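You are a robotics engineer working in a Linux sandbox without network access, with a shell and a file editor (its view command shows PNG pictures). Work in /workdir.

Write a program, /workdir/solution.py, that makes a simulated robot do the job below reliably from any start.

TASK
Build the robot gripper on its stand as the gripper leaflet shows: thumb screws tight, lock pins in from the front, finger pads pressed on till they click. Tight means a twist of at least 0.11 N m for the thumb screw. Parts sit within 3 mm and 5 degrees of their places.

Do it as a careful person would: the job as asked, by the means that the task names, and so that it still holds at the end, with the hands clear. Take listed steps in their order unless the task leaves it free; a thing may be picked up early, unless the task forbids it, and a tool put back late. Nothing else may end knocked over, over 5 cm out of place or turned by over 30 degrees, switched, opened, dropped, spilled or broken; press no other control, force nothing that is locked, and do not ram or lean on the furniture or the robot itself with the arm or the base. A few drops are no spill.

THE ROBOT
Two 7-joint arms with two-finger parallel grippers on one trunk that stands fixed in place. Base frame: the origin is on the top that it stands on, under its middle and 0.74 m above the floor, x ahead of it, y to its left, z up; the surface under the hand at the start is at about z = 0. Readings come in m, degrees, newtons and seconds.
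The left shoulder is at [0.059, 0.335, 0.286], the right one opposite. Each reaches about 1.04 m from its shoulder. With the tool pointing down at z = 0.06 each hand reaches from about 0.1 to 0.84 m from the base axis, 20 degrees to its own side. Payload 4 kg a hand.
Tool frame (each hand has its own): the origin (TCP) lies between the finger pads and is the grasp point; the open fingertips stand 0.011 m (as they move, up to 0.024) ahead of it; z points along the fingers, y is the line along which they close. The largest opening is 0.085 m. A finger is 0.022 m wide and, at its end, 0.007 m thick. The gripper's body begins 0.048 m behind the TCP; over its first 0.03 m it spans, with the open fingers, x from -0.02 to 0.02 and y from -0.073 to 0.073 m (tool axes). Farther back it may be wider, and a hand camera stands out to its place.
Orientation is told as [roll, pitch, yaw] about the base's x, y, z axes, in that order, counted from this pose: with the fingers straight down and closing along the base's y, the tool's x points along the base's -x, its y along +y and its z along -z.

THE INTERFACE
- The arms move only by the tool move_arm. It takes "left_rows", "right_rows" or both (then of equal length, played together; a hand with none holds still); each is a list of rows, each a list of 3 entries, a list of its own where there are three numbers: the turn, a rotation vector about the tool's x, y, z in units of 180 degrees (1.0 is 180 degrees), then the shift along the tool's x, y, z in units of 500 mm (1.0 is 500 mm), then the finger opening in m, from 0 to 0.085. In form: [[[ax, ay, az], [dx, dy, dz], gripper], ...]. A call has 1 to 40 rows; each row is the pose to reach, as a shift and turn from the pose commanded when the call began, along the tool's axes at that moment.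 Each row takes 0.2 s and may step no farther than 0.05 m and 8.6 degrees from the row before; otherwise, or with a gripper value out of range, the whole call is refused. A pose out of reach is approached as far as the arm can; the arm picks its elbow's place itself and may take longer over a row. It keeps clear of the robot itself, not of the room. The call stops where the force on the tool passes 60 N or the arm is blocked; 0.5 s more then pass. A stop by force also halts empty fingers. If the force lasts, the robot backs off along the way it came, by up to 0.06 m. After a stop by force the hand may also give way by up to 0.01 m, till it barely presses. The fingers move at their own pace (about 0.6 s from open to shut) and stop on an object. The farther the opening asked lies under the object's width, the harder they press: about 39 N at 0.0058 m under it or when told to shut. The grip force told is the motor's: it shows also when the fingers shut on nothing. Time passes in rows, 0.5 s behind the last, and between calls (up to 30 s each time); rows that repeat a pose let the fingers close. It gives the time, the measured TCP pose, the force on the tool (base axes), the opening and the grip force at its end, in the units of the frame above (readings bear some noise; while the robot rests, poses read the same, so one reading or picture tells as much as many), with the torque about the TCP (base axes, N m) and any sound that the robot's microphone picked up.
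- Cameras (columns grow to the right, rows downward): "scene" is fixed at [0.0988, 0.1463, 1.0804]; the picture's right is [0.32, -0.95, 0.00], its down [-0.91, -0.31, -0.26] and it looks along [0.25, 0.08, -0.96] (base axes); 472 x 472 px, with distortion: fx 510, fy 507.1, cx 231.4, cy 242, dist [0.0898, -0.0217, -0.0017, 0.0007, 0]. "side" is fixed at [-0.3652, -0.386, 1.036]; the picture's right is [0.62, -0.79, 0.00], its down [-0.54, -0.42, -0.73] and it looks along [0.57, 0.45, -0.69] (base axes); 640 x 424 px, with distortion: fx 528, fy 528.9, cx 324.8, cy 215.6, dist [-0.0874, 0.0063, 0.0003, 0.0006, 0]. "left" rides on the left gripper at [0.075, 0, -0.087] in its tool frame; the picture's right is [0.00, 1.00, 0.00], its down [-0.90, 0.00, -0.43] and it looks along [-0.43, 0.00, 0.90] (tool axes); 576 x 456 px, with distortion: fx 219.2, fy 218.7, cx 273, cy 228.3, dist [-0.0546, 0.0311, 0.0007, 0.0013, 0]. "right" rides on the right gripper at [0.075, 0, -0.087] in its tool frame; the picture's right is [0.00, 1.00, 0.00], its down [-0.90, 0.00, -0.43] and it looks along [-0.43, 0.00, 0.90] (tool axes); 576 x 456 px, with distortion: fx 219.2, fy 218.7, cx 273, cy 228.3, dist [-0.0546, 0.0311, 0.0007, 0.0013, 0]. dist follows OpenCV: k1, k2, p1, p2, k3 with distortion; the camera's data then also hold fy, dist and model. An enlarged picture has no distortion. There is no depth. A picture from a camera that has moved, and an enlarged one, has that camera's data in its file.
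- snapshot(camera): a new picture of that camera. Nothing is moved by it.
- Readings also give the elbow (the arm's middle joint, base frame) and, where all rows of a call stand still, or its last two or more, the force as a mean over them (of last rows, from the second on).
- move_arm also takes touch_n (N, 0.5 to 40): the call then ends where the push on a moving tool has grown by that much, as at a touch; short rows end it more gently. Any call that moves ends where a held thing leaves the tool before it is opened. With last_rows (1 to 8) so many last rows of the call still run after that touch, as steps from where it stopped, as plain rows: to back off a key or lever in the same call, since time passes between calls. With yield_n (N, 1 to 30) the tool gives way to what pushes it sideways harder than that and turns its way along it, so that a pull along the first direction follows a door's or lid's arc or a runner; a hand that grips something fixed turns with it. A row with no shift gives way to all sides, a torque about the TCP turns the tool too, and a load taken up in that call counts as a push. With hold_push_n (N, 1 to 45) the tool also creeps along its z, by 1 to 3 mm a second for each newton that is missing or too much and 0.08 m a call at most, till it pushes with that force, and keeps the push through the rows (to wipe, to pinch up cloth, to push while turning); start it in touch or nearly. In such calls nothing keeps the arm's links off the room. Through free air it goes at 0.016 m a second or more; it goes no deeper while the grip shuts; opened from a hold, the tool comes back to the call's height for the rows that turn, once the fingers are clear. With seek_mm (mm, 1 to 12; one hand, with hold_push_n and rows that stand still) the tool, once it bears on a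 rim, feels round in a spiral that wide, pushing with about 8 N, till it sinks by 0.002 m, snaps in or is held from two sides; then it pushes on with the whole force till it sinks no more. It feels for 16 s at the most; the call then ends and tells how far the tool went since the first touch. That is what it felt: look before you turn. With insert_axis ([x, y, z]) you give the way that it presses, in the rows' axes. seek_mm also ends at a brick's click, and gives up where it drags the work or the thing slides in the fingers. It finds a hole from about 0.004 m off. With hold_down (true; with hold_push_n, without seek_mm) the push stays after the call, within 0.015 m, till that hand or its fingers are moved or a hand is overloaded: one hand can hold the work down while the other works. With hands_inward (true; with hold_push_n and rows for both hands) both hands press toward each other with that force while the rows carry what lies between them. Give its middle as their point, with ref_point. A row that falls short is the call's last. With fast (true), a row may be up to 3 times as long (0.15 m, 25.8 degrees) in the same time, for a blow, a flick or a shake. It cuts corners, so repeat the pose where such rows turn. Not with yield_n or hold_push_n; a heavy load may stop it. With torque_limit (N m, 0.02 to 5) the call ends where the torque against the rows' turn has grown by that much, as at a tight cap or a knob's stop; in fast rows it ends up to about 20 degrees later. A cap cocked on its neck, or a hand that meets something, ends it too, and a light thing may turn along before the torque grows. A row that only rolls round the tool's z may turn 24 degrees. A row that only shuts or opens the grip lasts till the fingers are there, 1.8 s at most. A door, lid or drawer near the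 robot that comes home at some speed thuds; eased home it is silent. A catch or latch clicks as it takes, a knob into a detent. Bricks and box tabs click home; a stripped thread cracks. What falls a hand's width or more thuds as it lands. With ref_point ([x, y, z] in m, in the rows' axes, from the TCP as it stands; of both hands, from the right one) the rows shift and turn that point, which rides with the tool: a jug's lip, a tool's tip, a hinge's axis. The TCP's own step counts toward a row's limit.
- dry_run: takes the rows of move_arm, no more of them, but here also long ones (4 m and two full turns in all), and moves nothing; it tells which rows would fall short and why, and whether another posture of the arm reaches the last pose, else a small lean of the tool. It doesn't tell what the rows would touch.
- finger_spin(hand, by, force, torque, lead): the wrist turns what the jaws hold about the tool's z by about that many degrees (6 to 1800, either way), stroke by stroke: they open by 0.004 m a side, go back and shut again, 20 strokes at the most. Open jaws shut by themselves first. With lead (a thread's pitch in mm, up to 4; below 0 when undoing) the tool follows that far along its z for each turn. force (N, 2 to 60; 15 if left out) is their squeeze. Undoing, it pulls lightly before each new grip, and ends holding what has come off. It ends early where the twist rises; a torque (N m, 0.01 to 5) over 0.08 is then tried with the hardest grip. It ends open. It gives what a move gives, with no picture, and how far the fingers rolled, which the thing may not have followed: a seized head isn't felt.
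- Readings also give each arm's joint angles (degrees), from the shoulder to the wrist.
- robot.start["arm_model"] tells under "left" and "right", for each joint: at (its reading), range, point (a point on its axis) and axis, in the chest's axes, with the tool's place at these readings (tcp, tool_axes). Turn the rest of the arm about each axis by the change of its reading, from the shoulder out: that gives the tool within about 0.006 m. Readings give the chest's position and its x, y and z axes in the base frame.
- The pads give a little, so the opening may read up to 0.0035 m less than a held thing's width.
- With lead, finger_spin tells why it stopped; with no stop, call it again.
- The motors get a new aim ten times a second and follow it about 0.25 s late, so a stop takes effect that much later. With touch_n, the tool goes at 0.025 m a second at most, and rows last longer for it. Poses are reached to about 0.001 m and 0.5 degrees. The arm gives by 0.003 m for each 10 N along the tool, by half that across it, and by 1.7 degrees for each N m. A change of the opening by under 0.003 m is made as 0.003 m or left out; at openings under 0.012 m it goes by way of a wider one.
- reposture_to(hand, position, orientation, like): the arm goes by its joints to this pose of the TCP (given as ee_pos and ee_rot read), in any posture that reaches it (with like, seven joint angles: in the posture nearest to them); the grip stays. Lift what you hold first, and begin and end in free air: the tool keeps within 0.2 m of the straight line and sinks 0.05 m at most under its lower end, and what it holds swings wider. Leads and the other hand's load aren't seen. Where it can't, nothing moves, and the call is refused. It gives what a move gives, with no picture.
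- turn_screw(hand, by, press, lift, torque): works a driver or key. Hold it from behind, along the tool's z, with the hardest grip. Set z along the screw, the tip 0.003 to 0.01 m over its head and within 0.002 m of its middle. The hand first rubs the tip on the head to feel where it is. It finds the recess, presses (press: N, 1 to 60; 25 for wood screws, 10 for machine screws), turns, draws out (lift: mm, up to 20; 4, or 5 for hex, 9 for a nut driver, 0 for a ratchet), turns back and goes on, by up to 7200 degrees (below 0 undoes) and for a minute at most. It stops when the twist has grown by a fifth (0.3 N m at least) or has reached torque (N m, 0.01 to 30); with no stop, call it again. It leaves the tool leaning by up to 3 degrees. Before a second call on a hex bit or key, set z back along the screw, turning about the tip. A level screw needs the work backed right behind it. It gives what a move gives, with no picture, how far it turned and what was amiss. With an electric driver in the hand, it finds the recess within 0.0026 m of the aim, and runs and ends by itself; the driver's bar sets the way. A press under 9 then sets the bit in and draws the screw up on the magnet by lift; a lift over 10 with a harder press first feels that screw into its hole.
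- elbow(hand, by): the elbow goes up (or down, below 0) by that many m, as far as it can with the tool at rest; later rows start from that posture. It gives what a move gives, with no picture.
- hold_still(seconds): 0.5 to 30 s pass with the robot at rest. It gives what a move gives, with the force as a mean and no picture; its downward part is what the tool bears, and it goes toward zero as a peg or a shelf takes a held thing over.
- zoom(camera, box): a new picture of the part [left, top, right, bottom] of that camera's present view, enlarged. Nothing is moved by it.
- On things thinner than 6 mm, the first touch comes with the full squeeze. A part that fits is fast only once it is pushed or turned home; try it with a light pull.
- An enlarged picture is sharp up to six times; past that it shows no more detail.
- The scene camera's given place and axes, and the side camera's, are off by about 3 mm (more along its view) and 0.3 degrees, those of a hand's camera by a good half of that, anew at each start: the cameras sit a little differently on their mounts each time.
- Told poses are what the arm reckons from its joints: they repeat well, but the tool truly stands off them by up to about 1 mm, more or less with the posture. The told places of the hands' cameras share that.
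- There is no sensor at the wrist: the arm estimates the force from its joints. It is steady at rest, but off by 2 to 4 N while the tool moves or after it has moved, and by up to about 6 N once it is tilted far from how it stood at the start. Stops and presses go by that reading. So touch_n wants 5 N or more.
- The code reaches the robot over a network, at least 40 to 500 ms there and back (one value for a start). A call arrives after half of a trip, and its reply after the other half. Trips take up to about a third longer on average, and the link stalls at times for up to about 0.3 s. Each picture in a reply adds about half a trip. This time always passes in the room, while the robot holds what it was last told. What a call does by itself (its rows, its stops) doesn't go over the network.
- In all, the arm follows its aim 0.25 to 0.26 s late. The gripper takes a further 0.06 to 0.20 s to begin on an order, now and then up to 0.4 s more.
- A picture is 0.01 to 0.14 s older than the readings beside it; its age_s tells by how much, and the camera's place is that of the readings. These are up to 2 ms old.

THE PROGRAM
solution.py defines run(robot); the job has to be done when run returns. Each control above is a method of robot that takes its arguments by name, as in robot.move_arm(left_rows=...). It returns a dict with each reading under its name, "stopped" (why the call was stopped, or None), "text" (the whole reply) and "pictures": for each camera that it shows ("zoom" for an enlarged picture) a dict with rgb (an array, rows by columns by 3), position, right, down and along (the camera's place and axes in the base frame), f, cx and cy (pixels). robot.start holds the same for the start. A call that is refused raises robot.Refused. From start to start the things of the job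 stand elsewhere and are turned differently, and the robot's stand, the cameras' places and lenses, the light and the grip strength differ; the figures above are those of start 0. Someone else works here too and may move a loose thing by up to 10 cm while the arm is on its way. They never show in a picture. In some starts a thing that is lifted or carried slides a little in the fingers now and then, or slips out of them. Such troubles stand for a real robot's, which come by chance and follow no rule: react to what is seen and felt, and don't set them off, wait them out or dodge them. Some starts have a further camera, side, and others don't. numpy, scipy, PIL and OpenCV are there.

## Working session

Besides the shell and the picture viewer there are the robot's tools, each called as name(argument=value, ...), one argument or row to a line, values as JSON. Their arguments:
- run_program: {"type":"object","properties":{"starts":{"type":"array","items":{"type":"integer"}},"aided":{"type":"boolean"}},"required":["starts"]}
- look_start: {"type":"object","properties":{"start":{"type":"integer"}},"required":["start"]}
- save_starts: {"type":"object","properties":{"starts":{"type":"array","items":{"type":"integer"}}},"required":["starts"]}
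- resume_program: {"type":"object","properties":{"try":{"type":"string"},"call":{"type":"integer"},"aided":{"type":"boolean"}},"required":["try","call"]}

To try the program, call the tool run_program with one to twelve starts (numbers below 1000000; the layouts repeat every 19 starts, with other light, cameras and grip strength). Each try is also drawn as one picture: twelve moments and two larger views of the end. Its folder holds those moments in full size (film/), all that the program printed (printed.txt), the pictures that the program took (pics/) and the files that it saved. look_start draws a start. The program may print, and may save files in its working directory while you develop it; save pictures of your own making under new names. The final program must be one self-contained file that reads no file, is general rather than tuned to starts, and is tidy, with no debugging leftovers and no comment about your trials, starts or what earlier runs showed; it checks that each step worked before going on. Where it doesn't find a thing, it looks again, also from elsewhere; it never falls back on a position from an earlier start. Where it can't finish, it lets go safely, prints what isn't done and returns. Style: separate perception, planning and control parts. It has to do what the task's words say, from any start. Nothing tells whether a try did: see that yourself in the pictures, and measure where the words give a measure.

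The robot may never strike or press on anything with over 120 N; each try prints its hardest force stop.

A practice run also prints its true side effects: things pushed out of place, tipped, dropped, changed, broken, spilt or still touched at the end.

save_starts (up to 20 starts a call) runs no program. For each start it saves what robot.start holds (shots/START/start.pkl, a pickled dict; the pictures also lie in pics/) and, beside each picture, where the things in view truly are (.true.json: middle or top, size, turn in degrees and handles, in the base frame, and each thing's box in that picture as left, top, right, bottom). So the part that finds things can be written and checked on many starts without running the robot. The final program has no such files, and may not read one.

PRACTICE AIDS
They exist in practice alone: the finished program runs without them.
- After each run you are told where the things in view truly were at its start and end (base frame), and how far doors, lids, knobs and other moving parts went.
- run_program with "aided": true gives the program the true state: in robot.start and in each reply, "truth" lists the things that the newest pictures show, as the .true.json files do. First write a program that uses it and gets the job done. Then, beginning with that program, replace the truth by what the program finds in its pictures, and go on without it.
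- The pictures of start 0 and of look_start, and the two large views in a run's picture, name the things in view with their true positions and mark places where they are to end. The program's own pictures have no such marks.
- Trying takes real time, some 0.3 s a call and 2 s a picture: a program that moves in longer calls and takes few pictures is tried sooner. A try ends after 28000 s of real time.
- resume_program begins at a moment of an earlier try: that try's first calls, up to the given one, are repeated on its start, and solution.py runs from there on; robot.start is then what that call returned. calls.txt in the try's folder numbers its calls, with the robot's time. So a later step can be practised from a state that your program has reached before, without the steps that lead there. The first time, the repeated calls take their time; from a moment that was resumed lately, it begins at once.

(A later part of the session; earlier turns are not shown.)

```bash
cd /workdir; cat dev/m20_view.py dev/m21_search.py
```

```text
from m12_kinds import *
# ---8<---
# ============================================================================
# Perception
# ============================================================================


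def saturate(contrast):
    """An edge's contrast, in units of the picture's grain, as a strength from 0 to 1."""
    cube = contrast * contrast * contrast
    return cube / (cube + 3.0 ** 3)


class View:
    """An undistorted picture with the pose of its camera (x right, y down, z along)."""

    def __init__(self, picture, camera, blockers=()):
        self.camera, self.eye, self.blockers = camera, camera[:3, 3], list(blockers)
        self.f, self.centre = picture["f"], np.array([picture["cx"], picture["cy"]], float)
        self.size = np.array(picture["rgb"].shape[1::-1])
        tone = cv2.GaussianBlur(np.sqrt(picture["rgb"].astype(np.float32) + 12) * 3200, (0, 0), 0.8)
        fine = tone - cv2.GaussianBlur(tone, (0, 0), 1.5)
        self.tone, self.grain = tone.astype(np.uint16), max(50.0, 1.5 * float(np.median(np.abs(fine[::3, ::3]))))
        self.paints = self._paints(cv2.GaussianBlur(picture["rgb"], (0, 0), 0.8))

    @staticmethod
    def _paints(rgb):
        """For each pixel, one bit for each paint that it may show."""
        hue, pure, bright = cv2.split(cv2.cvtColor(rgb.astype(np.float32) / 255, cv2.COLOR_RGB2HSV))
        usual = np.percentile(bright[::4, ::4], 70)
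        vivid = (pure > 0.42) & (bright > 0.22 * usual)
        may_be = {"steel": ~vivid, "white": (pure < 0.3) & (bright > 0.6 * usual),
                  "dark": ~vivid & (bright < 0.62 * usual),
                  "red": vivid & ((hue > 335) | (hue < 11)), "orange": vivid & (hue > 9) & (hue < 35),
                  "yellow": vivid & (hue > 36) & (hue < 66),
                  "brass": (pure > 0.3) & (bright > 0.22 * usual) & (hue > 28) & (hue < 66),
                  "green": (pure > 0.3) & (bright > 0.22 * usual) & (hue > 105) & (hue < 172)}
        return sum(may_be[paint].astype(np.uint8) << n for n, paint in enumerate(PAINTS))

    def moved(self, change):
        """The same picture with its camera, and the hand that it shows, moved by a change of pose."""
        other = copy.copy(self)
        other.camera, other.blockers = change @ self.camera, [(shape, change @ T) for shape, T in self.blockers]
        other.eye = other.camera[:3, 3]
        return other

    def project(self, points):
        """Pixels and depths of points."""
        p = (points - self.eye) @ self.camera[:3, :3]
        depth = np.maximum(p[..., 2], 1e-3)
        return self.centre + self.f * p[..., :2] / depth[..., None], depth

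    def on_level(self, pixels, z=0.0):
        """The points at a height that pixels show."""
        p = (np.asarray(pixels, float) - self.centre) / self.f
        rays = np.concatenate([p, np.ones_like(p[..., :1])], -1) @ self.camera[:3, :3].T
        return self.eye + rays * ((z - self.eye[2]) / np.minimum(rays[..., 2:], -0.2))

    def shows(self, points, border=4):
        pixels, depth = self.project(points)
        return (depth > 0.02) & (pixels > border).all(-1) & (pixels < self.size - 1 - border).all(-1)

    def open_to(self, points, others=()):
        """Which points are in the picture and hidden by none of the (shape, pose) pairs."""
        seen = self.shows(points)
        for shape, T in [*self.blockers, *others]:
            back = inverse(T)
            seen[seen] = ~shape.hides(place(back, points[seen]), place(back, self.eye))
        return seen

    def painted(self, points, paints):
        """Which points show the paints (numbers in PAINTS) that they should."""
        pixels = np.clip(self.project(points)[0].round(), 0, self.size - 1).astype(int)
        return (self.paints[pixels[:, 1], pixels[:, 0]] >> paints.astype(np.uint8)) & 1

    def _contrasts(self, pixels, normals, span, coloured):
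        """The contrast of crisp edges that lie along the given ones, at each pixel's step across them.

        coloured marks those that have to part two colours.
        """
        offsets = np.arange(-span - 6, span + 7)[:, None]
        lines = [cv2.remap(self.tone, ((pixels + side * normals[:, ::-1] * [1, -1])[:, None]
                                       + offsets * normals[:, None]).astype(np.float32),
                           None, cv2.INTER_LINEAR, borderMode=cv2.BORDER_REPLICATE).astype(np.float32)
                 for side in (-2, 0, 2)]
        profile = (lines[0] + lines[1] + lines[2]) / 3
        slope = (profile[:, 2:] - profile[:, :-2]) / 2
        crisp = slope[:, 4:-4] - 0.3 * (slope[:, :-8] + slope[:, 8:])
        askew = (lines[2] - lines[0])[:, 5:-5] * 0.4
        across, crisp, askew = (np.einsum("nkc,nkc->nk", g, g) for g in (slope[:, 4:-4], crisp, askew))
        contrasts = np.sqrt(np.maximum(np.minimum(across, crisp) - askew, 0)) / self.grain
        if np.any(coloured):
            colour = unit(profile[coloured])
            contrasts[coloured] *= np.linalg.norm(colour[:, 10:] - colour[:, :-10], axis=2) > 0.12
        return contrasts

    def matches(self, points, along, reach, coloured=False):
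        """For edge points: the picture's edges beside them, as offsets in m and contrasts.

        Also gives, for each point, the way in space along which those offsets count.
        """
        pixels, depth = self.project(points)
        normals = unit(self.project(points + MM * along)[0] - pixels)[:, ::-1] * [-1, 1]
        span = int(np.clip(np.ceil(reach * self.f / np.median(depth)), 3, 60))
        contrasts = self._contrasts(pixels, normals, span, coloured)
        before, here, after = contrasts[:, :-2], contrasts[:, 1:-1], contrasts[:, 2:]
        peak = (here > before) & (here >= after)
        fine = np.where(peak, (before - after) / np.minimum(2 * (before - 2 * here + after), -1e-6), 0)
        offsets = (np.arange(-span, span + 1) + fine) * (depth / self.f)[:, None]
        lean = np.sum(normals * (pixels - self.centre), 1) / self.f
        return offsets, np.where(peak, here, 0), np.c_[normals, -lean] @ self.camera[:3, :3].T


class Sighting:
    """A shape's pose as pictures give it, and how well they bear it out (0 to 1)."""

    def __init__(self, T, edges=0.0, paint=0.0, seen=0.0):
        self.pose, self.edges, self.paint, self.seen = T, edges, paint, seen
        self.score = edges * min(1.0, 0.15 + paint) * min(1.0, 0.3 + seen)


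def fit(shape, T, views, spread, frame=None, others=(), reach=2 * MM):
    """Moves a shape from a guessed pose till its edges lie on those of the pictures.

    spread tells how far the guess may be off: in mm along and in degrees about the axes of
    frame (by default the base's, at the shape's middle). The search begins as wide as reach.
    """
    frame = pose(place(T, shape.middle)) if frame is None else frame
    pivot, axes, guess = frame[:3, 3], frame[:3, :3], T
    distances = np.array([np.linalg.norm(place(T, shape.middle) - view.eye) for view in views])
    sway = np.maximum(0.08 * MM, 0.003 * (distances - 0.13)) * (len(views) > 1) + 1e-6
    stiffness = np.r_[np.array(spread[:3]) * MM, np.radians(spread[3:]), np.repeat(sway, 3)] ** -2.0
    change, chosen = np.zeros(len(stiffness)), [None] * len(views)
    pixel = np.maximum(0.25 * MM, distances / [view.f for view in views])
    for step, width in enumerate(np.r_[reach, np.geomspace(reach, 0.25 * MM, 9), 0.25 * MM]):
        normal, pull, agreed, total, whole = np.diag(stiffness), -stiffness * change, 0.0, 1e-9, 1e-9
        for n, view in enumerate(views):
            eye, own = place(inverse(T), view.eye), slice(6 + 3 * n, 9 + 3 * n)
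            if step % 3 == 0:
                facing = shape.edges_facing(eye)
                chosen[n] = facing[view.open_to(place(T, shape.edges[facing, :3]), others)], len(facing)
            if len(chosen[n][0]) < 6:
                continue
            points, along, weight = shape.outline(eye, chosen[n][0])
            points, sigma = place(T, points), max(width, pixel[n])
            offsets, contrast, way = view.matches(points + change[own], along @ T[:3, :3].T, 2.6 * sigma,
                                                  shape.ribbed and shape.on_contour(eye, chosen[n][0]))
            strength = saturate(contrast)
            vote = strength * np.sqrt(contrast) * np.exp(-0.5 * (offsets / sigma) ** 2)
            votes = vote.sum(1) + 1e-9
            trust = 0.5 * weight * votes / (votes + 0.7) / (0.3 * MM + sigma) ** 2
            J = np.zeros((len(points), len(change)))
            J[:, :3], J[:, 3:6], J[:, own] = way @ axes, np.cross(points - pivot - axes @ change[:3], way) @ axes, way
            normal += J.T @ (J * trust[:, None])
            pull += J.T @ (trust * (vote * offsets).sum(1) / votes)
            agreed += weight @ (strength * np.exp(-0.5 * (offsets / (1.3 * sigma)) ** 2)).max(1)
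            total += weight.sum()
            whole = max(whole, len(points) / chosen[n][1])
        change += np.linalg.solve(normal, pull) * (1.3 if width > 0.4 * MM else 1.0)
        spin = Rotation.from_rotvec(axes @ change[3:6]).as_matrix()
        T = pose(pivot + axes @ change[:3] + spin @ (guess[:3, 3] - pivot), spin @ guess[:3, :3])
    return Sighting(T, agreed / total, paint_agreement(shape, T, views, others), whole)


def paint_agreement(shape, T, views, others=()):
    """The share of the shape's visible surface that shows its paint; glare in one picture counts less."""
    shares = []
    for view in views:
        marks = shape.marks(unit(place(inverse(T), view.eye) - shape.middle)[None])[0, shape.EDGE_MARKS:]
        points = place(T, marks[:, :3])
        seen = view.open_to(points, others)
        if seen.any():
            shares.append((view.painted(points[seen], marks[seen, 6]).mean() + 1e-3) * np.ones(seen.sum()))
    shares = np.concatenate(shares or [[0.0]])
    return float(np.percentile(shares, 75))


def fit_from_many(shape, guesses, views, spread, frame=None, others=(), reach=2 * MM, enough=0.6):
    """The best fit from several guesses, tried in order till one is good enough."""
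    best = Sighting(guesses[0])
    for guess in guesses:
        found = fit(shape, guess, views, spread, frame, others, reach)
        best = found if found.score > best.score else best
        if best.score > enough:
            break
    return best


def camera_mount(picture, told, opening):
    """Where a hand's camera truly sits on its tool, from a picture of the open pads (None: not seen)."""
    guesses = [pose(np.array(offset) * MM) for offset in
               sorted(itertools.product((-3, 0, 3), (-3, 0, 3), (0,)), key=np.linalg.norm)]
    found = fit_from_many(Shape(pad_solids(opening), 1.0), guesses, [View(picture, told)],
                          (2, 2, 2, 0.1, 0.1, 0.2), told, reach=2.5 * MM, enough=0.55)
    return inverse(found.pose) @ told if found.score > 0.35 else None
from m20_view import *
# ---8<---
class Overhead:
    """What pictures from one eye show, redrawn as if it looked straight down at the bench.

    Its maps tell, cell by cell, how strong an edge of each slant is, and which paints may be there.
    """

    SLANTS, TILE, UNKNOWN = 8, 16, 55

    def __init__(self, views, cell):
        self.views, self.eye, self.cell = views, views[0].eye, cell
        spans = [np.clip(view.on_level(block((0, view.size[0]), (0, view.size[1]), 0)[:, :2])[:, :2],
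                         self.eye[:2] - 0.6, self.eye[:2] + 0.6) for view in views]
        self.low = np.vstack(spans).min(0) - 2 * self.TILE * cell
        self.size = np.ceil((np.vstack(spans).max(0) - self.low) / cell).astype(int) + 2 * self.TILE
        self.maps = np.zeros((self.SLANTS + len(PAINTS), *self.size), np.uint8)
        self.known = np.zeros(self.size, bool)
        for view, span in zip(views, spans):
            first, last = ((np.array([span.min(0), span.max(0)]) - self.low) / cell).astype(int)
            self._draw(view, first, last - first + 1)
        edges = self.maps[:self.SLANTS].astype(np.float32)
        wide = np.array([cv2.dilate(e, np.ones((3, 3))) for e in edges])
        self.maps[:self.SLANTS] = 40 + np.maximum(edges, 0.6 * wide) - 0.35 * np.roll(wide, self.SLANTS // 2, 0)
        self.known &= ~self._covered(views[0].blockers)

    def _draw(self, view, first, cells):
        pixel = np.linalg.norm(view.on_level(view.size / 2) - self.eye) / view.f
        fine = max(1, round(self.cell / pixel))
        start = np.r_[self.low + (first - 0.5 + 0.5 / fine) * self.cell, 0] - self.eye
        lens = np.array([[view.f, 0, view.centre[0]], [0, view.f, view.centre[1]], [0, 0, 1]])
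        H = lens @ view.camera[:3, :3].T @ np.c_[Y * self.cell / fine, X * self.cell / fine, start]

        def level(image, how, border=cv2.BORDER_CONSTANT):
            return cv2.warpPerspective(image, H, tuple(int(n) for n in cells[::-1] * fine),
                                       flags=how | cv2.WARP_INVERSE_MAP, borderMode=border)

        def pooled(image):
            return cv2.dilate(image, np.ones((fine, fine)), anchor=(0, 0))[::fine, ::fine]

        inside = level(np.ones(view.size[::-1], np.uint8), cv2.INTER_NEAREST)
        tone = level(view.tone, cv2.INTER_LINEAR, cv2.BORDER_REPLICATE).astype(np.float32) / view.grain
        slopes = [cv2.Sobel(tone, -1, dx, 1 - dx, scale=1 / 8) for dx in (0, 1)]
        crisp = [g - 0.6 * cv2.blur(g, (9, 9)) for g in slopes]
        xx, yy, xy, cx, cy = (np.einsum("ijc,ijc->ij", a, b) for a, b in
                              (slopes[:1] * 2, slopes[1:] * 2, slopes, crisp[:1] * 2, crisp[1:] * 2))
        slant = np.arctan2(2 * xy, xx - yy)
        rows, columns = np.indices(slant.shape, np.float32)
        across = np.sin(slant / 2), np.cos(slant / 2)
        crest = np.all([xx + yy >= cv2.remap(xx + yy, columns + s * across[0], rows + s * across[1],
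                                             cv2.INTER_LINEAR) for s in (-1, 1)], 0)
        strength = 100 * saturate(0.75 * np.sqrt(np.minimum(xx + yy, cx + cy))) * crest * inside
        paints = level(view.paints, cv2.INTER_NEAREST)
        part = np.s_[first[0]:first[0] + cells[0], first[1]:first[1] + cells[1]]
        for n, layer in enumerate(self.maps):
            new = (strength * np.maximum(np.cos(slant - np.float32(2 * np.pi * n / self.SLANTS)), 0) ** 2
                   if n < self.SLANTS else ((paints >> (n - self.SLANTS)) & 1) * np.uint8(100))
            layer[part] = np.maximum(layer[part], pooled(new))
        self.known[part] |= pooled(inside) > 0

    def cells(self, points):
        """Where on the maps points appear."""
        drop = np.maximum(self.eye[2] - points[..., 2:], 0.01)
        return (self.eye[:2] - self.low + (points[..., :2] - self.eye[:2]) * self.eye[2] / drop) / self.cell

    def _covered(self, things):
        mask = np.zeros(self.size, np.uint8)
        for shape, T in things:
            for solid in shape.solids:
                corners = np.clip(self.cells(place(T, solid.corners)), -5000, 5000)
                cv2.fillConvexPoly(mask, cv2.convexHull(corners[:, ::-1].round().astype(np.int32)), 1)
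        return cv2.dilate(mask, np.ones((3, 3))) > 0

    def without(self, things):
        """A copy in which the given (shape, pose) pairs, and all that isn't seen, say nothing."""
        other = copy.copy(self)
        other.known = self.known & ~self._covered(things)
        other.maps = np.where(other.known, self.maps, np.uint8(self.UNKNOWN))
        return other

    def sees(self, point):
        i, j = np.clip(self.cells(point).round(), 0, self.size - 1).astype(int)
        return self.known[i, j]

    def _marks(self, shape, poses):
        """For each pose, the map and the cell that each of the shape's marks falls on."""
        R, t = poses[:, :3, :3], poses[:, None, :3, 3]
        marks = shape.marks(unit((self.eye - t) @ R - shape.middle)[:, 0])
        points = marks[..., :3] @ R.swapaxes(1, 2) + t
        along, ray = marks[..., 3:6] @ R.swapaxes(1, 2), points - self.eye
        tangent = along[..., :2] - ray[..., :2] * along[..., 2:] / ray[..., 2:]
        slant = np.round(np.arctan2(tangent[..., 0], -tangent[..., 1]) / np.pi * self.SLANTS) % self.SLANTS
        return np.where(marks[..., 6] < 0, slant, self.SLANTS + marks[..., 6]).astype(int), self.cells(points)

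    @staticmethod
    def _score(values):
        edges = values[:, :Shape.EDGE_MARKS].sum(1, np.uint16) / np.float32(100 * Shape.EDGE_MARKS) - 0.4
        paint = values[:, Shape.EDGE_MARKS:].sum(1, np.uint16) / np.float32(100 * Shape.PAINT_MARKS)
        return edges * np.minimum(paint + 0.1, 1)

    def rate(self, shape, poses):
        """How well the shape matches at each pose."""
        layers, cells = self._marks(shape, poses)
        cells = np.clip(cells.round(), 0, self.size - 1).astype(int)
        return self._score(self.maps[layers, cells[..., 0], cells[..., 1]])

    def _promising(self, shape, area):
        """The middles of the tiles that have edges and the shape's paint about them."""
        paints = np.bincount(shape.skin[:, 6].astype(int), minlength=len(PAINTS)) * ([0.2] + [1] * (len(PAINTS) - 1))
        painted = (self.maps[self.SLANTS + np.argmax(paints)] == 100).astype(np.uint8)
        busy = (self.maps[:self.SLANTS].max(0) > 115) & (cv2.dilate(painted, np.ones((3, 3))) > 0)
        span = int(self.TILE + 1.2 * shape.radius / self.cell)
        count = cv2.boxFilter(busy.astype(np.float32), -1, (span, span), normalize=False)
        tiles = np.argwhere(count[self.TILE // 2::self.TILE, self.TILE // 2::self.TILE]
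                            > 1.5 * shape.radius / self.cell) * self.TILE + self.TILE // 2
        return [(tile, spot) for tile, spot in zip(tiles, self.low + tiles * self.cell)
                if np.all(np.abs(spot - area[0]) < area[1] + self.TILE * self.cell)]

    def scan(self, shape, stances, area):
        """Slides the shape, in each of the given poses about the origin, over an area (middle, half size).

        Gives (score, pose) for the best match in each tile.
        """
        windows = np.lib.stride_tricks.sliding_window_view(self.maps, (self.TILE, self.TILE), (1, 2))
        middle = np.mean([place(T, shape.middle) for T in stances], 0)
        shrink, found = 1 - middle[2] / self.eye[2], []
        for tile, spot in self._promising(shape, (self.eye[:2] + (area[0] - self.eye[:2]) / shrink, area[1] / shrink)):
            poses = stances.copy()
            poses[:, :2, 3] += self.eye[:2] + (spot - self.eye[:2]) * shrink - middle[:2]
            layers, cells = self._marks(shape, poses)
            cells = np.clip(cells.round() - self.TILE // 2, 0, self.size - self.TILE).astype(int)
            scores = self._score(windows[layers, cells[..., 0], cells[..., 1]])
            n, i, j = np.unravel_index(np.argmax(scores), scores.shape)
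            slide = (np.array([i, j]) - self.TILE // 2) * self.cell * shrink
            found.append((float(scores[n, i, j]), shifted(poses[n], np.r_[slide, 0])))
        return found


def shake(shape, T, overheads, rise, tilt):
    """Improves a match of the first overhead by the others: its height, then its whole pose."""
    middle, random = place(T, shape.middle), np.random.default_rng(0)
    ray = (overheads[0].eye - middle) / (overheads[0].eye - middle)[2]

    def rated(changes):
        poses = np.tile(np.eye(4), (len(changes), 1, 1))
        spins = Rotation.from_rotvec(changes[:, 3:]).as_matrix()
        poses[:, :3, :3] = spins @ T[:3, :3]
        poses[:, :3, 3] = middle + spins @ (T[:3, 3] - middle) + changes[:, :3] @ np.array([X, Y, ray])
        return np.mean([o.rate(shape, poses) for o in overheads], 0) - 0.5 * np.abs(changes[:, 2]), poses

    changes = np.outer(np.arange(*rise, 2) * MM, np.eye(6)[2])
    best = changes[np.argmax(rated(changes)[0])]
    cell = overheads[0].cell
    spread = np.diag(np.r_[cell, cell, 2 * cell, np.radians([tilt, tilt]), 1.5 * cell / shape.radius] ** 2)
    for _ in range(6):
        changes = np.vstack([best, random.multivariate_normal(best, spread, 160)])
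        scores, poses = rated(changes)
        elite = changes[np.argsort(-scores)[:16]]
        spread = 0.3 * spread + 0.7 * (elite - best).T @ (elite - best) / len(elite)
        best = elite.mean(0)
    scores, poses = rated(best[None])
    return scores[0], poses[0]


def views_of(shape, T, overheads, most=4):
    """The pictures that show most of a shape."""
    corners = place(T, shape.skin[::8, :3])
    shares = [(view.shows(corners).mean(), view) for o in overheads for view in o.views]
    return [view for share, view in sorted(shares, key=lambda pair: -pair[0])[:most] if share > 0.2]


def overlap(shape, T, other_shape, other):
    """The share of a shape's surface that lies within another's bodies."""
    return other_shape.filled(place(inverse(other) @ T, shape.skin[:, :3]), 0.5 * MM).mean()


def search(shape, stances, overheads, area, count, others=(), rise=(0, 1), tilt=0.01, good=0.5):
    """Looks for up to count things of a shape; stances are groups of poses about the origin.

    rise (mm) and tilt (degrees) tell how much higher and how much more tilted they may be.
    """
    overheads = [o.without(others) for o in overheads]
    leads = sorted(((score, n, o, T) for o in overheads for n, group in enumerate(stances)
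                    for score, T in o.scan(shape, group, area)), key=lambda lead: -lead[0])
    shaken, tried = [], []
    for score, n, first, T in leads:
        middle = place(T, shape.middle)
        if len(shaken) >= 3 * count + 2 * len(stances) + 3 or score < 0.22:
            break
        if sum(m == n and np.linalg.norm(middle - spot) < 0.5 * shape.radius for m, spot in tried) < 2:
            tried.append((n, middle))
            seeing = [first] + [o for o in overheads if o is not first and o.sees(middle)][:3]
            shaken.append(shake(shape, T, seeing, rise, tilt))
    found = []
    for score, T in sorted(shaken, key=lambda pair: -pair[0]):
        views = views_of(shape, T, overheads, 4 if shape.radius < 0.1 else 6)
        if views and (score > 0.85 * max(s for s, _ in shaken) or sum(s.score > good for s in distinct(shape, found)) < count):
            found.append(fit(shape, T, views, (4, 4, rise[1] / 8, tilt, tilt, 6), None, others, overheads[0].cell))
    return distinct(shape, found)[:count]


def distinct(shape, sightings):
    """The best sightings that don't claim the same place."""
    kept = []
    for s in sorted(sightings, key=lambda s: -s.score):
        if all(overlap(shape, s.pose, shape, k.pose) < 0.12 and
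               np.linalg.norm(place(s.pose, shape.middle) - place(k.pose, shape.middle)) > 0.3 * shape.radius
               for k in kept):
            kept.append(s)
    return kept


def stances_of(kind, ups, cell):
    """For each up direction, the kind's poses at all the yaws that a search has to try."""
    groups = []
    for up in ups:
        turns = kind.turns if abs(up[2]) > 0.999 else 1
        steps = max(1, round(max(36, 2.6 * kind.shape.radius / cell) / turns)) if turns < 24 else 1
        base = kind.lying(up, at=(0, 0, 0.004))
        groups.append(np.array([pose(rotation=turn(Z, 360 * n / steps / turns)) @ base for n in range(steps)]))
    return groups


def fixture_stances(z, yaws):
    """Poses of an upright thing whose front faces the robot, give or take some yaws."""
    return [np.array([pose((0, 0, z), turn(Z, yaw - 90)) for yaw in yaws])]
```

```bash
cd /workdir; cat dev/m22_scene.py dev/m30_kin.py dev/m31_room.py
```

```text
from m21_search import *
# ---8<---
SURE, LIKELY = 0.6, 0.4


class Part:
    """One part; once it is fitted, it has the number of its seat."""

    def __init__(self, kind, T):
        self.kind, self.pose, self.number = kind, T, None

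    @property
    def middle(self):
        return place(self.pose, self.kind.shape.middle)


class Seat:
    """A place that a part is put into: an offset from the pose of a shape that can be measured.

    host is the part that has this shape, if it is one; push is the force with which it goes home.
    """

    def __init__(self, shape, base, offset, push, host=None):
        self.shape, self.base, self.offset, self.push, self.host = shape, base, offset, push, host

    @property
    def pose(self):
        return self.base @ self.offset

    def holds(self, part):
        """Whether a part is in this place, wholly or partly."""
        offset = inverse(self.pose) @ part.pose
        return (np.hypot(*offset[:2, 3]) < 0.005 and -0.004 < offset[2, 3] < part.kind.travel
                and angle(offset[:3, 2], Z) < 15)


class Scene:
    """All that has been found on the bench; closed tells how far the jaws have slid inward."""

    def __init__(self, robot_stand):
        self.robot_stand, self.housing, self.leaflet, self.boards, self.parts = robot_stand, None, None, [], []
        self.closed = 0.0

    def things(self, without=(), board=BOARD):
        """(shape, pose) pairs of all that is known, but for some parts."""
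        fixed = [(self.robot_stand, pose()), (HOUSING, self.housing), (LEAFLET, self.leaflet),
                 *[(board, T) for T in self.boards], *[(CRADLE, T) for T in self.boards[:1]]]
        return ([(shape, T) for shape, T in fixed if T is not None]
                + [(part.kind.shape, part.pose) for part in self.parts if part not in without])

    def near(self, point, reach, without=()):
        return [(shape, T) for shape, T in self.things(without)
                if np.linalg.norm(place(T, shape.middle) - point) < reach + shape.radius]

    @property
    def area(self):
        """The part of the bench that belongs to this job: middle and half size."""
        return self.housing[:2, 3] + [0, 0.04], np.array([0.38, 0.55])

    def missing(self, kind):
        return len(kind.seats) - sum(part.kind is kind for part in self.parts)

    def loose(self, kind):
        return [part for part in self.parts if part.kind is kind and part.number is None]

    def fitted(self, kind, number):
        return next((part for part in self.parts if part.kind is kind and part.number == number), None)

    def home(self, kind, number):
        """The pose of a fitted part, as the jaws stand now."""
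        if kind is PINION:
            return self.housing @ kind.seats[0] @ pose(rotation=turn(Z, np.degrees(self.closed / PITCH_RADIUS)))
        return self.housing @ pose(X * self.closed * (1 - 2 * number) * (kind in JAW_PARTS)) @ kind.seats[number]

    def slide_jaws(self, closed):
        self.closed = closed
        for part in self.parts:
            if part.number is not None:
                part.pose = self.home(part.kind, part.number)

    def seat(self, kind, number):
        """One of the places where a kind of part belongs."""
        host = kind.host and self.fitted(kind.host, number % len(kind.host.seats))
        shape, base = (host.kind.shape, host.pose) if host else (HOUSING, self.housing)
        return Seat(shape, base, inverse(base) @ self.home(kind, number), kind.push, host)

    def holders(self, kind):
        """The places on the boards that are made to hold a kind of part."""
        if kind is CAMERA:
            return [Seat(CRADLE, board, offset, 0) for board in self.boards[:1] for offset in CRADLE_SEATS]
        return [Seat(HOLDERS, board, HOLDER_SEATS[kind], 0) for board in self.boards if kind in (PIN, SCREW, SENSOR)]

    def holder_of(self, part):
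        return next((holder for holder in self.holders(part.kind) if holder.holds(part)), None)

    def find_housing(self, overheads):
        found = search(HOUSING, fixture_stances(HOUSING_TOP, range(-30, 31, 3)), overheads,
                       (np.array([0.35, 0.1]), np.array([0.35, 0.7])), 1, self.things())
        if found and found[0].score > 0.5:
            self.housing = found[0].pose

    def find_fixtures(self, overheads):
        """Measures the housing better and looks for the boards and the leaflet, if they aren't known yet."""
        self.housing = fit(HOUSING, self.housing, views_of(HOUSING, self.housing, overheads, 8),
                           (2, 2, 0.2, 0.02, 0.02, 1)).pose
        if len(self.boards) < 2:
            found = search(BOARD, fixture_stances(0, range(-46, 47, 2)), overheads, self.area,
                           2 - len(self.boards), self.things())
            self.boards = sorted(self.boards + [s.pose for s in found if s.score > LIKELY], key=lambda T: T[1, 3])
        if self.leaflet is None:
            behind = self.housing[:2, 3] + [0.22, 0], np.array([0.16, 0.3])
            found = search(LOWEST_PANELS, fixture_stances(0, range(-30, 31)), overheads, behind, 1, self.things())
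            if found and found[0].score > 0.3:
                slides = np.array([found[0].pose @ pose(x * X) for x in np.arange(-0.2, 0.2, 0.002)])
                self.leaflet = slides[np.argmax(sum(o.without([]).rate(LOWEST_PANELS, slides) for o in overheads))]

    def _add(self, kind, sightings, least):
        for s in sorted(sightings, key=lambda s: -s.score):
            free = all(overlap(kind.shape, s.pose, part.kind.shape, part.pose) < 0.15 for part in self.parts)
            if s.score > least and free and self.missing(kind):
                self.parts.append(Part(kind, s.pose))

    def find_in_holders(self, overheads):
        for (kind, held_at), board in itertools.product(HOLDER_SEATS.items(), self.boards):
            guess = board @ held_at
            views = views_of(kind.shape, guess, overheads)
            if views and self.missing(kind):
                self._add(kind, [fit(kind.shape, guess, views, (1.5, 1.5, 0.5, 1, 1, 1), None,
                                     self.near(guess[:3, 3], 0.05), 1.5 * MM)], 0.45)

    def find_loose(self, kind, overheads, area, rounds=2, rise=(-4, 22), least=SURE):
        """Adds the kind's parts that are seen for sure and gives the doubtful finds.

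        The first round tries the usual ways to lie, the second all steady ones, the third any way.
        """
        doubtful = []
        for ups in kind.ways_to_lie[:rounds]:
            if ups and self.missing(kind):
                found = search(kind.shape, stances_of(kind, ups, overheads[0].cell), overheads, area,
                               self.missing(kind) + 1, self.things(board=HOLDERS), rise, 5)
                self._add(kind, found, SURE)
                doubtful += found
        self._add(kind, doubtful, least)
        return [s for s in distinct(kind.shape, doubtful) if all(s.pose is not part.pose for part in self.parts)]

    def measure(self, shape, T, views, spread, without=(), reach=2 * MM):
        """Fits a thing anew, with all else that is known hiding it."""
        others = [(s, P) for s, P in self.near(place(T, shape.middle), shape.radius + 0.08, without) if P is not T]
        return fit(shape, T, views, spread, None, others, reach)

    def measure_seat(self, seat, views, without=()):
        spread = (1, 1, 0.6, 0.5, 0.5, 1) if seat.host else (1, 1, 0.6, 0.1, 0.1, 0.3)
        found = self.measure(seat.shape, seat.base, views, spread, [*without, seat.host], 1.5 * MM)
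        if found.edges > 0.4:
            seat.base = found.pose

    def remeasure(self, part, views, reach=2.5 * MM):
        """Corrects a loose part's pose from close pictures; false if they don't show it there."""
        kind, held = part.kind, self.holder_of(part)
        tilt = 0.3 if held else 2
        found = self.measure(kind.shape, part.pose, views, (2, 2, 1, tilt, tilt, 0.3 if held else 4), [part], reach)
        level = None if held else kind.levelled(found.pose, 9)
        if level is not None:
            flat = self.measure(kind.shape, level, views, (2, 2, 1, 0.05, 0.05, 4), [part], 1 * MM)
            found = flat if flat.score > found.score - 0.04 else found
        if found.score > 0.45:
            part.pose = found.pose
        return found.score > 0.45

    def follow_board(self, point, view, drag):
        """Measures the board at a point anew, which may have been dragged some way, with all that is on it.

        Gives how far it has moved at that point.
        """
        n = np.argmin([np.linalg.norm(board[:3, 3] - point) for board in self.boards])
        found = fit_from_many(BOARD, [shifted(self.boards[n], drag * share) for share in (0, 0.5, 1)], [view],
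                              (3, 3, 0.1, 0.02, 0.02, 2), pose(point), (), 3 * MM)
        change = found.pose @ inverse(self.boards[n]) if found.edges > 0.35 else pose()
        for part in self.parts:
            if np.all(np.abs(place(inverse(self.boards[n]), part.middle)[:2]) < BOARD.corners.max(0)[:2]):
                part.pose = change @ part.pose
        self.boards[n] = change @ self.boards[n]
        return np.linalg.norm(place(change, point) - point)

    def anchored(self, view):
        """A picture of the housing, its camera moved so that it shows the housing just where that is known to be."""
        found = self.measure(HOUSING, self.housing, [view], (1.5, 1.5, 1, 0.1, 0.1, 0.3))
        return view.moved(self.housing @ inverse(found.pose)) if found.edges > 0.4 else view

    def measure_jaws(self, views):
        """Finds how far the jaws have slid, from the topmost parts on them."""
        shifts = []
        for number in (0, 1):
            part = self.fitted(FINGER, number) or self.fitted(RACK, number)
            if part and not any(self.seat(FINGER, number).holds(finger) for finger in self.loose(FINGER)):
                guesses = [part.pose @ pose(X * shift * MM) for shift in (0, 3, -3, 6, -6)]
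                found = fit_from_many(part.kind.shape, guesses, views, (3, 0.3, 0.5, 1, 1, 1), part.pose,
                                      self.near(part.middle, 0.1, [part]), 1.5 * MM, 0.5)
                if found.edges > 0.4:
                    shifts.append((inverse(part.pose) @ found.pose)[0, 3])
        if shifts:
            self.slide_jaws(self.closed + np.mean(shifts))

    def misfit(self, part, number, views):
        """How a part stands off its seat, in the seat's frame; None if it isn't seen there."""
        kind, home = part.kind, self.home(part.kind, number)
        lifts = [pose(Z * height) for height in np.arange(0, kind.travel + 0.004, 0.004)]
        slides = {RACK: [pose(X * shift * MM) for shift in (0, 3, -3)],
                  PINION: [pose(rotation=turn(Z, yaw)) for yaw in (0, 10, -10)]}.get(kind, [pose()])
        others = self.near(home[:3, 3], kind.shape.radius + 0.1, [part])
        found = max((fit(kind.shape, home @ lift @ slide, views, (2 if kind is RACK else 0.7, 0.7, 3, 1.5, 1.5, 4),
                         home @ lift, others, 1.5 * MM) for lift in lifts for slide in slides), key=lambda s: s.score)
        if found.edges < 0.45 or found.paint < 0.5:
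            return None
        part.pose = kind.most_like(found.pose, home)
        return inverse(home) @ part.pose


class Hold:
    """A picture of a part in the fingers, with the tool's pose and the things that may hide the part.

    held is the part's pose in the tool's frame.
    """

    def __init__(self, shape, held, view, tool, others):
        self.shape, self.held, self.view, self.tool, self.others = shape, held, view, tool, others

    @property
    def pose(self):
        return self.tool @ self.held

    def matches(self, before):
        """Whether most of the part's cross edges lie about its outline just as they did in an earlier picture."""
        eye = place(inverse(self.pose), self.view.eye)
        chosen = self.shape.edges_facing(eye)
        for hold in (before, self):
            chosen = chosen[hold.view.open_to(place(hold.pose, self.shape.edges[chosen, :3]), hold.others)]
        if len(chosen) < 6:
            return False
        points, along, weight = self.shape.outline(eye, chosen)
        (old, was, _), (new, now, way) = (
            hold.view.matches(place(hold.pose, points), along @ hold.pose[:3, :3].T, 0.8 * MM) for hold in (before, self))
        weight = weight * (way @ self.view.camera[:3, 1]) ** 2
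        both = saturate(np.minimum(was[:, :, None], now[:, None])) * (np.abs(old[:, :, None] - new[:, None]) < 0.25 * MM)
        note("like", weight @ both.max((1, 2)) / max(weight @ saturate(was).max(1), 4.0))
        return weight @ both.max((1, 2)) > 0.7 * max(weight @ saturate(was).max(1), 4.0)

    def _fit(self, guesses, spread, reach):
        return fit_from_many(self.shape, [self.tool @ guess for guess in guesses], [self.view], spread,
                             self.tool @ pose((0, 0, 0.012)), self.others, reach, 0.8)

    def refine(self):
        """Corrects the pose of a part that sits about as expected."""
        found = self._fit([self.held], (0.5, 0.15, 0.4, 0.25, 0.8, 0.25), 0.8 * MM)
        self.held = inverse(self.tool) @ found.pose
        return found.score

    def follow(self, before):
        """Finds the pose of a part that has slid since an earlier picture; false if it isn't seen."""
        pivot = pose((0, 0, 0.012))
        guesses = [pose((x * MM, 0, z * MM)) @ pivot @ pose(rotation=turn(Y, a)) @ inverse(pivot) @ self.held
                   for a in (0, 12, -12, 25, -25) for x, z in ((0, 0), (0, 4), (4, 0), (-4, 0), (0, -4), (0, 9))]
        score = self.refine()
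        if self.matches(before):
            return True
        slid = self._fit(guesses, (4, 0.3, 4, 1, 10, 1), 3 * MM)
        if slid.score > max(0.35, score + 0.05):
            self.held = inverse(self.tool) @ slid.pose
        return max(score, slid.score) > 0.35
from m22_scene import *
# ---8<---
# ============================================================================
# Planning
# ============================================================================


def spin_matrices(axis, radians):
    """Rotations about one axis by many angles."""
    K = np.cross(np.eye(3), axis)
    s, c = np.sin(radians)[..., None, None], np.cos(radians)[..., None, None]
    return np.eye(3) + s * K + (1 - c) * (K @ K)


class Kinematics:
    """One arm's joints: where its links are, and which postures reach a pose."""

    SWIVELS = np.array([0, 15, -15, 30, -30, 45, -45, 60, -60])

    def __init__(self, model, chest):
        self.limits = np.array(model["range"], float)
        self.points = place(chest, model["point"])
        self.axes = np.array(model["axis"]) @ chest[:3, :3].T
        self.tool = chest @ pose(model["tcp"], np.array(model["tool_axes"]).T)
        joints, axes, tools = self.forward(-np.array([model["at"]], float))
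        self.points, self.axes, self.tool = joints[0], axes[0], tools[0]
        self.signs = np.sign([a[2 - k % 2] for k, a in enumerate(self.axes)])
        self.shoulder = self.points[1]
        self.upper = self.points[3, 2] - self.points[1, 2]
        self.fore = self.points[5, 2] - self.points[3, 2]
        self.wrist = self.tool[2, 3] - self.points[5, 2]

    def forward(self, q):
        """Joint places, joint axes and tool poses for rows of joint angles."""
        q = np.radians(np.atleast_2d(q))
        R, t = np.tile(np.eye(3), (len(q), 1, 1)), np.zeros((len(q), 3))
        joints, axes = [], []
        for point, axis, value in zip(self.points, self.axes, q.T):
            joints.append(R @ point + t)
            axes.append(R @ axis)
            R = R @ spin_matrices(unit(axis), value)
            t = joints[-1] - R @ point
        tools = np.tile(np.eye(4), (len(q), 1, 1))
        tools[:, :3, :3], tools[:, :3, 3] = R @ self.tool[:3, :3], R @ self.tool[:3, 3] + t
        return np.stack(joints, 1), np.stack(axes, 1), tools

    def elbow_up(self, T):
        """Closed-form postures (poses x swivels x 7) of the arm without its small offsets."""
        reach = T[:, :3, 3] - self.wrist * T[:, :3, 2] - self.shoulder
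        length = np.linalg.norm(reach, axis=1)
        along = reach / length[:, None]
        up = unit(Z - along * along[:, 2:])
        side = np.cross(along, up)
        lift = np.clip((self.upper ** 2 + length ** 2 - self.fore ** 2) / (2 * self.upper * length), -1, 1)
        swivel = np.radians(self.SWIVELS)[None, :, None]
        out = np.cos(swivel) * up[:, None] + np.sin(swivel) * side[:, None]
        upper = lift[:, None, None] * along[:, None] + np.sqrt(1 - lift ** 2)[:, None, None] * out
        fore = unit(reach[:, None] - self.upper * upper)
        back = np.where(np.sum(upper[..., :2] * along[:, None, :2], -1) < 0, -1, 1)
        a1 = np.arctan2(back * upper[..., 1], back * upper[..., 0])
        a2 = back * np.arccos(np.clip(upper[..., 2], -1, 1))
        R = spin_matrices(Z, a1) @ spin_matrices(Y, a2)
        v = np.einsum("nsji,nsj->nsi", R, fore)
        a3, a4 = np.arctan2(v[..., 1], v[..., 0]), np.arccos(np.clip(v[..., 2], -1, 1))
        R = R @ spin_matrices(Z, a3) @ spin_matrices(Y, a4)
        M = R.swapaxes(-1, -2) @ (T[:, :3, :3] @ self.tool[:3, :3].T)[:, None]
        a5, a6 = np.arctan2(M[..., 1, 2], M[..., 0, 2]), np.arccos(np.clip(M[..., 2, 2], -1, 1))
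        a7 = np.arctan2(M[..., 2, 1], -M[..., 2, 0])
        return np.degrees(np.stack([a1, a2, a3, a4, a5, a6, a7], -1)) * self.signs

    def track(self, q, T, steps=3):
        """The postures nearest to q that reach the poses T, as the arm itself would take them.

        Also tells which of them do reach their pose.
        """
        q = np.array(q, float)
        for step in range(steps + 1):
            joints, axes, tools = self.forward(q)
            spin = T[:, :3, :3] @ tools[:, :3, :3].swapaxes(1, 2)
            error = np.hstack([T[:, :3, 3] - tools[:, :3, 3], Rotation.from_matrix(spin).as_rotvec()])
            if step == steps:
                return q, (np.abs(error[:, :3]).max(1) < MM) & (np.abs(error[:, 3:]).max(1) < 0.005)
            J = np.concatenate([np.cross(axes, tools[:, None, :3, 3] - joints), axes], 2)
            gain = np.linalg.solve(J.swapaxes(1, 2) @ J + 1e-5 * np.eye(6), error[..., None])
            q += np.degrees(np.clip((J @ gain)[..., 0], -0.5, 0.5))

    def margin(self, q):
        """How many degrees a posture keeps from the joints' ends and from a straight elbow or wrist."""
        room = np.minimum(q - self.limits[:, 0], self.limits[:, 1] - q)
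        room[..., 3] = np.minimum(4 * (self.limits[3, 1] - q[..., 3]) + 2, q[..., 3] - 22)
        room[..., 5] = np.minimum(room[..., 5], np.abs(q[..., 5]) * 1.5 - 8)
        return room.min(-1)

    def postures(self, T):
        """For each pose a posture per swivel of the elbow, and whether it reaches the pose."""
        T = np.asarray(T)
        q = self.elbow_up(T)
        shape = q.shape
        q, reached = self.track(q.reshape(-1, 7), np.repeat(T, shape[1], 0))
        return wrap(q).reshape(shape), reached.reshape(shape[:2])
from m22_scene import *
from m30_kin import *
# ---8<---
class Trouble(Exception):
    """A step didn't work out; the job looks again and tries anew."""


class Unfinished(Exception):
    """The job can't be finished."""


class Relief:
    """The top surface of things over a square of the bench, grown by each of some margins (mm)."""

    def __init__(self, things, middle, half, cell, margins):
        self.low, self.cell, self.size = np.asarray(middle[:2]) - half, cell, int(2 * half / cell) + 1
        self.margins = np.r_[-1, margins] * MM
        top = np.zeros((self.size, self.size), np.float32)
        for shape, T in things:
            for solid in shape.solids:
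                self._draw(top, solid, T)
        reaches = np.round(self.margins[1:] / cell).astype(int)
        self.layers = np.stack([cv2.dilate(top, cv2.getStructuringElement(cv2.MORPH_ELLIPSE, (2 * n + 1,) * 2))
                                + np.float32(margin) for n, margin in zip(reaches, self.margins[1:])], -1)

    def _draw(self, top, solid, T):
        corners = (place(T, solid.corners)[:, :2] - self.low) / self.cell
        first, last = np.clip([corners.min(0), corners.max(0) + 2], 0, self.size).astype(int)
        if (last > first).all():
            normals = solid.planes[:, :3] @ T[:3, :3].T
            offsets = solid.planes[:, 3] - normals @ T[:3, 3] - 0.4 * self.cell * np.hypot(*normals.T[:2])
            spots = np.moveaxis(np.mgrid[first[0]:last[0], first[1]:last[1]], 0, -1) * self.cell + self.low
            slopes = np.where(np.abs(normals[:, 2]) < 1e-6, 1e-6, normals[:, 2])
            heights = -(spots @ normals[:, :2].T + offsets) / slopes
            upper, lower = heights[..., slopes > 0].min(-1), heights[..., slopes < 0].max(-1)
            part = top[first[0]:last[0], first[1]:last[1]]
            part[:] = np.maximum(part, np.where(upper > lower, upper, 0))

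    def gap(self, points):
        """The widest margin that each point keeps (below zero: it is inside a thing)."""
        cells = np.clip((points[..., :2] - self.low) / self.cell + 0.5, 0, self.size - 1).astype(int)
        return self.margins[(points[..., 2:] > self.layers[cells[..., 0], cells[..., 1]]).sum(-1)]


def surface_points(solids, spacing):
    """Points on the edges and faces of solids, about a spacing (mm) apart."""
    points = np.vstack([np.vstack([s.ridges(spacing * MM)[:, :3], s.skin(spacing * MM)[0]]) for s in solids])
    return points[np.unique(np.round(points / (spacing * MM)), axis=0, return_index=True)[1]]


@functools.lru_cache(maxsize=64)
def hand_points(millimetres, coarse=False):
    """Points on a hand with that opening, and the margin that each has to keep."""
    opening = millimetres * MM
    links = linkage_solids(opening)
    groups = [(pad_solids(opening) + links[:2], 3, 0), (links[2:], 7, 2), (palm_solids(), 16, 7)]
    clouds = [surface_points(solids, 25 if coarse else spacing) for solids, spacing, _ in groups]
    return np.vstack(clouds), np.repeat([margin * MM for *_, margin in groups], [len(c) for c in clouds])


def carried(poses, points):
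    """The points as each of many poses places them."""
    return points @ poses[:, :3, :3].swapaxes(1, 2) + poses[:, None, :3, 3]


def robot_stand(shoulders):
    """The robot's own fixed parts: the columns under the shoulders and the camera mast between them."""
    pole = np.vstack([lathe((50, 100), sides=8), lathe((50, 650), at=(-170, 0), sides=8)])
    return Shape([Solid(rod(100, (0, z + 45), (x, y)), "white") for x, y, z in np.array(shoulders) / MM]
                 + [Solid(rod(100, (0, 30)), "dark"), Solid(block((-110, 72), 62, (0, 117)), "dark"),
                    Solid(pole, "dark")])


def surroundings():
    """The bounds of the workplace about the stand: walls behind and to the left, other work to the right."""
    return Shape([Solid(block((400, 1500), 3000, (0, 2000)), "white"),
                  Solid(block(3000, (600, 1500), (0, 2000)), "white"),
                  Solid(block(3000, (-1500, -560), (0, 200)), "white")])


SURROUNDINGS = surroundings()
LEAFLET_ZONE = Shape([Solid(block((130, 400), 760, (0, 270)), "white")])
```

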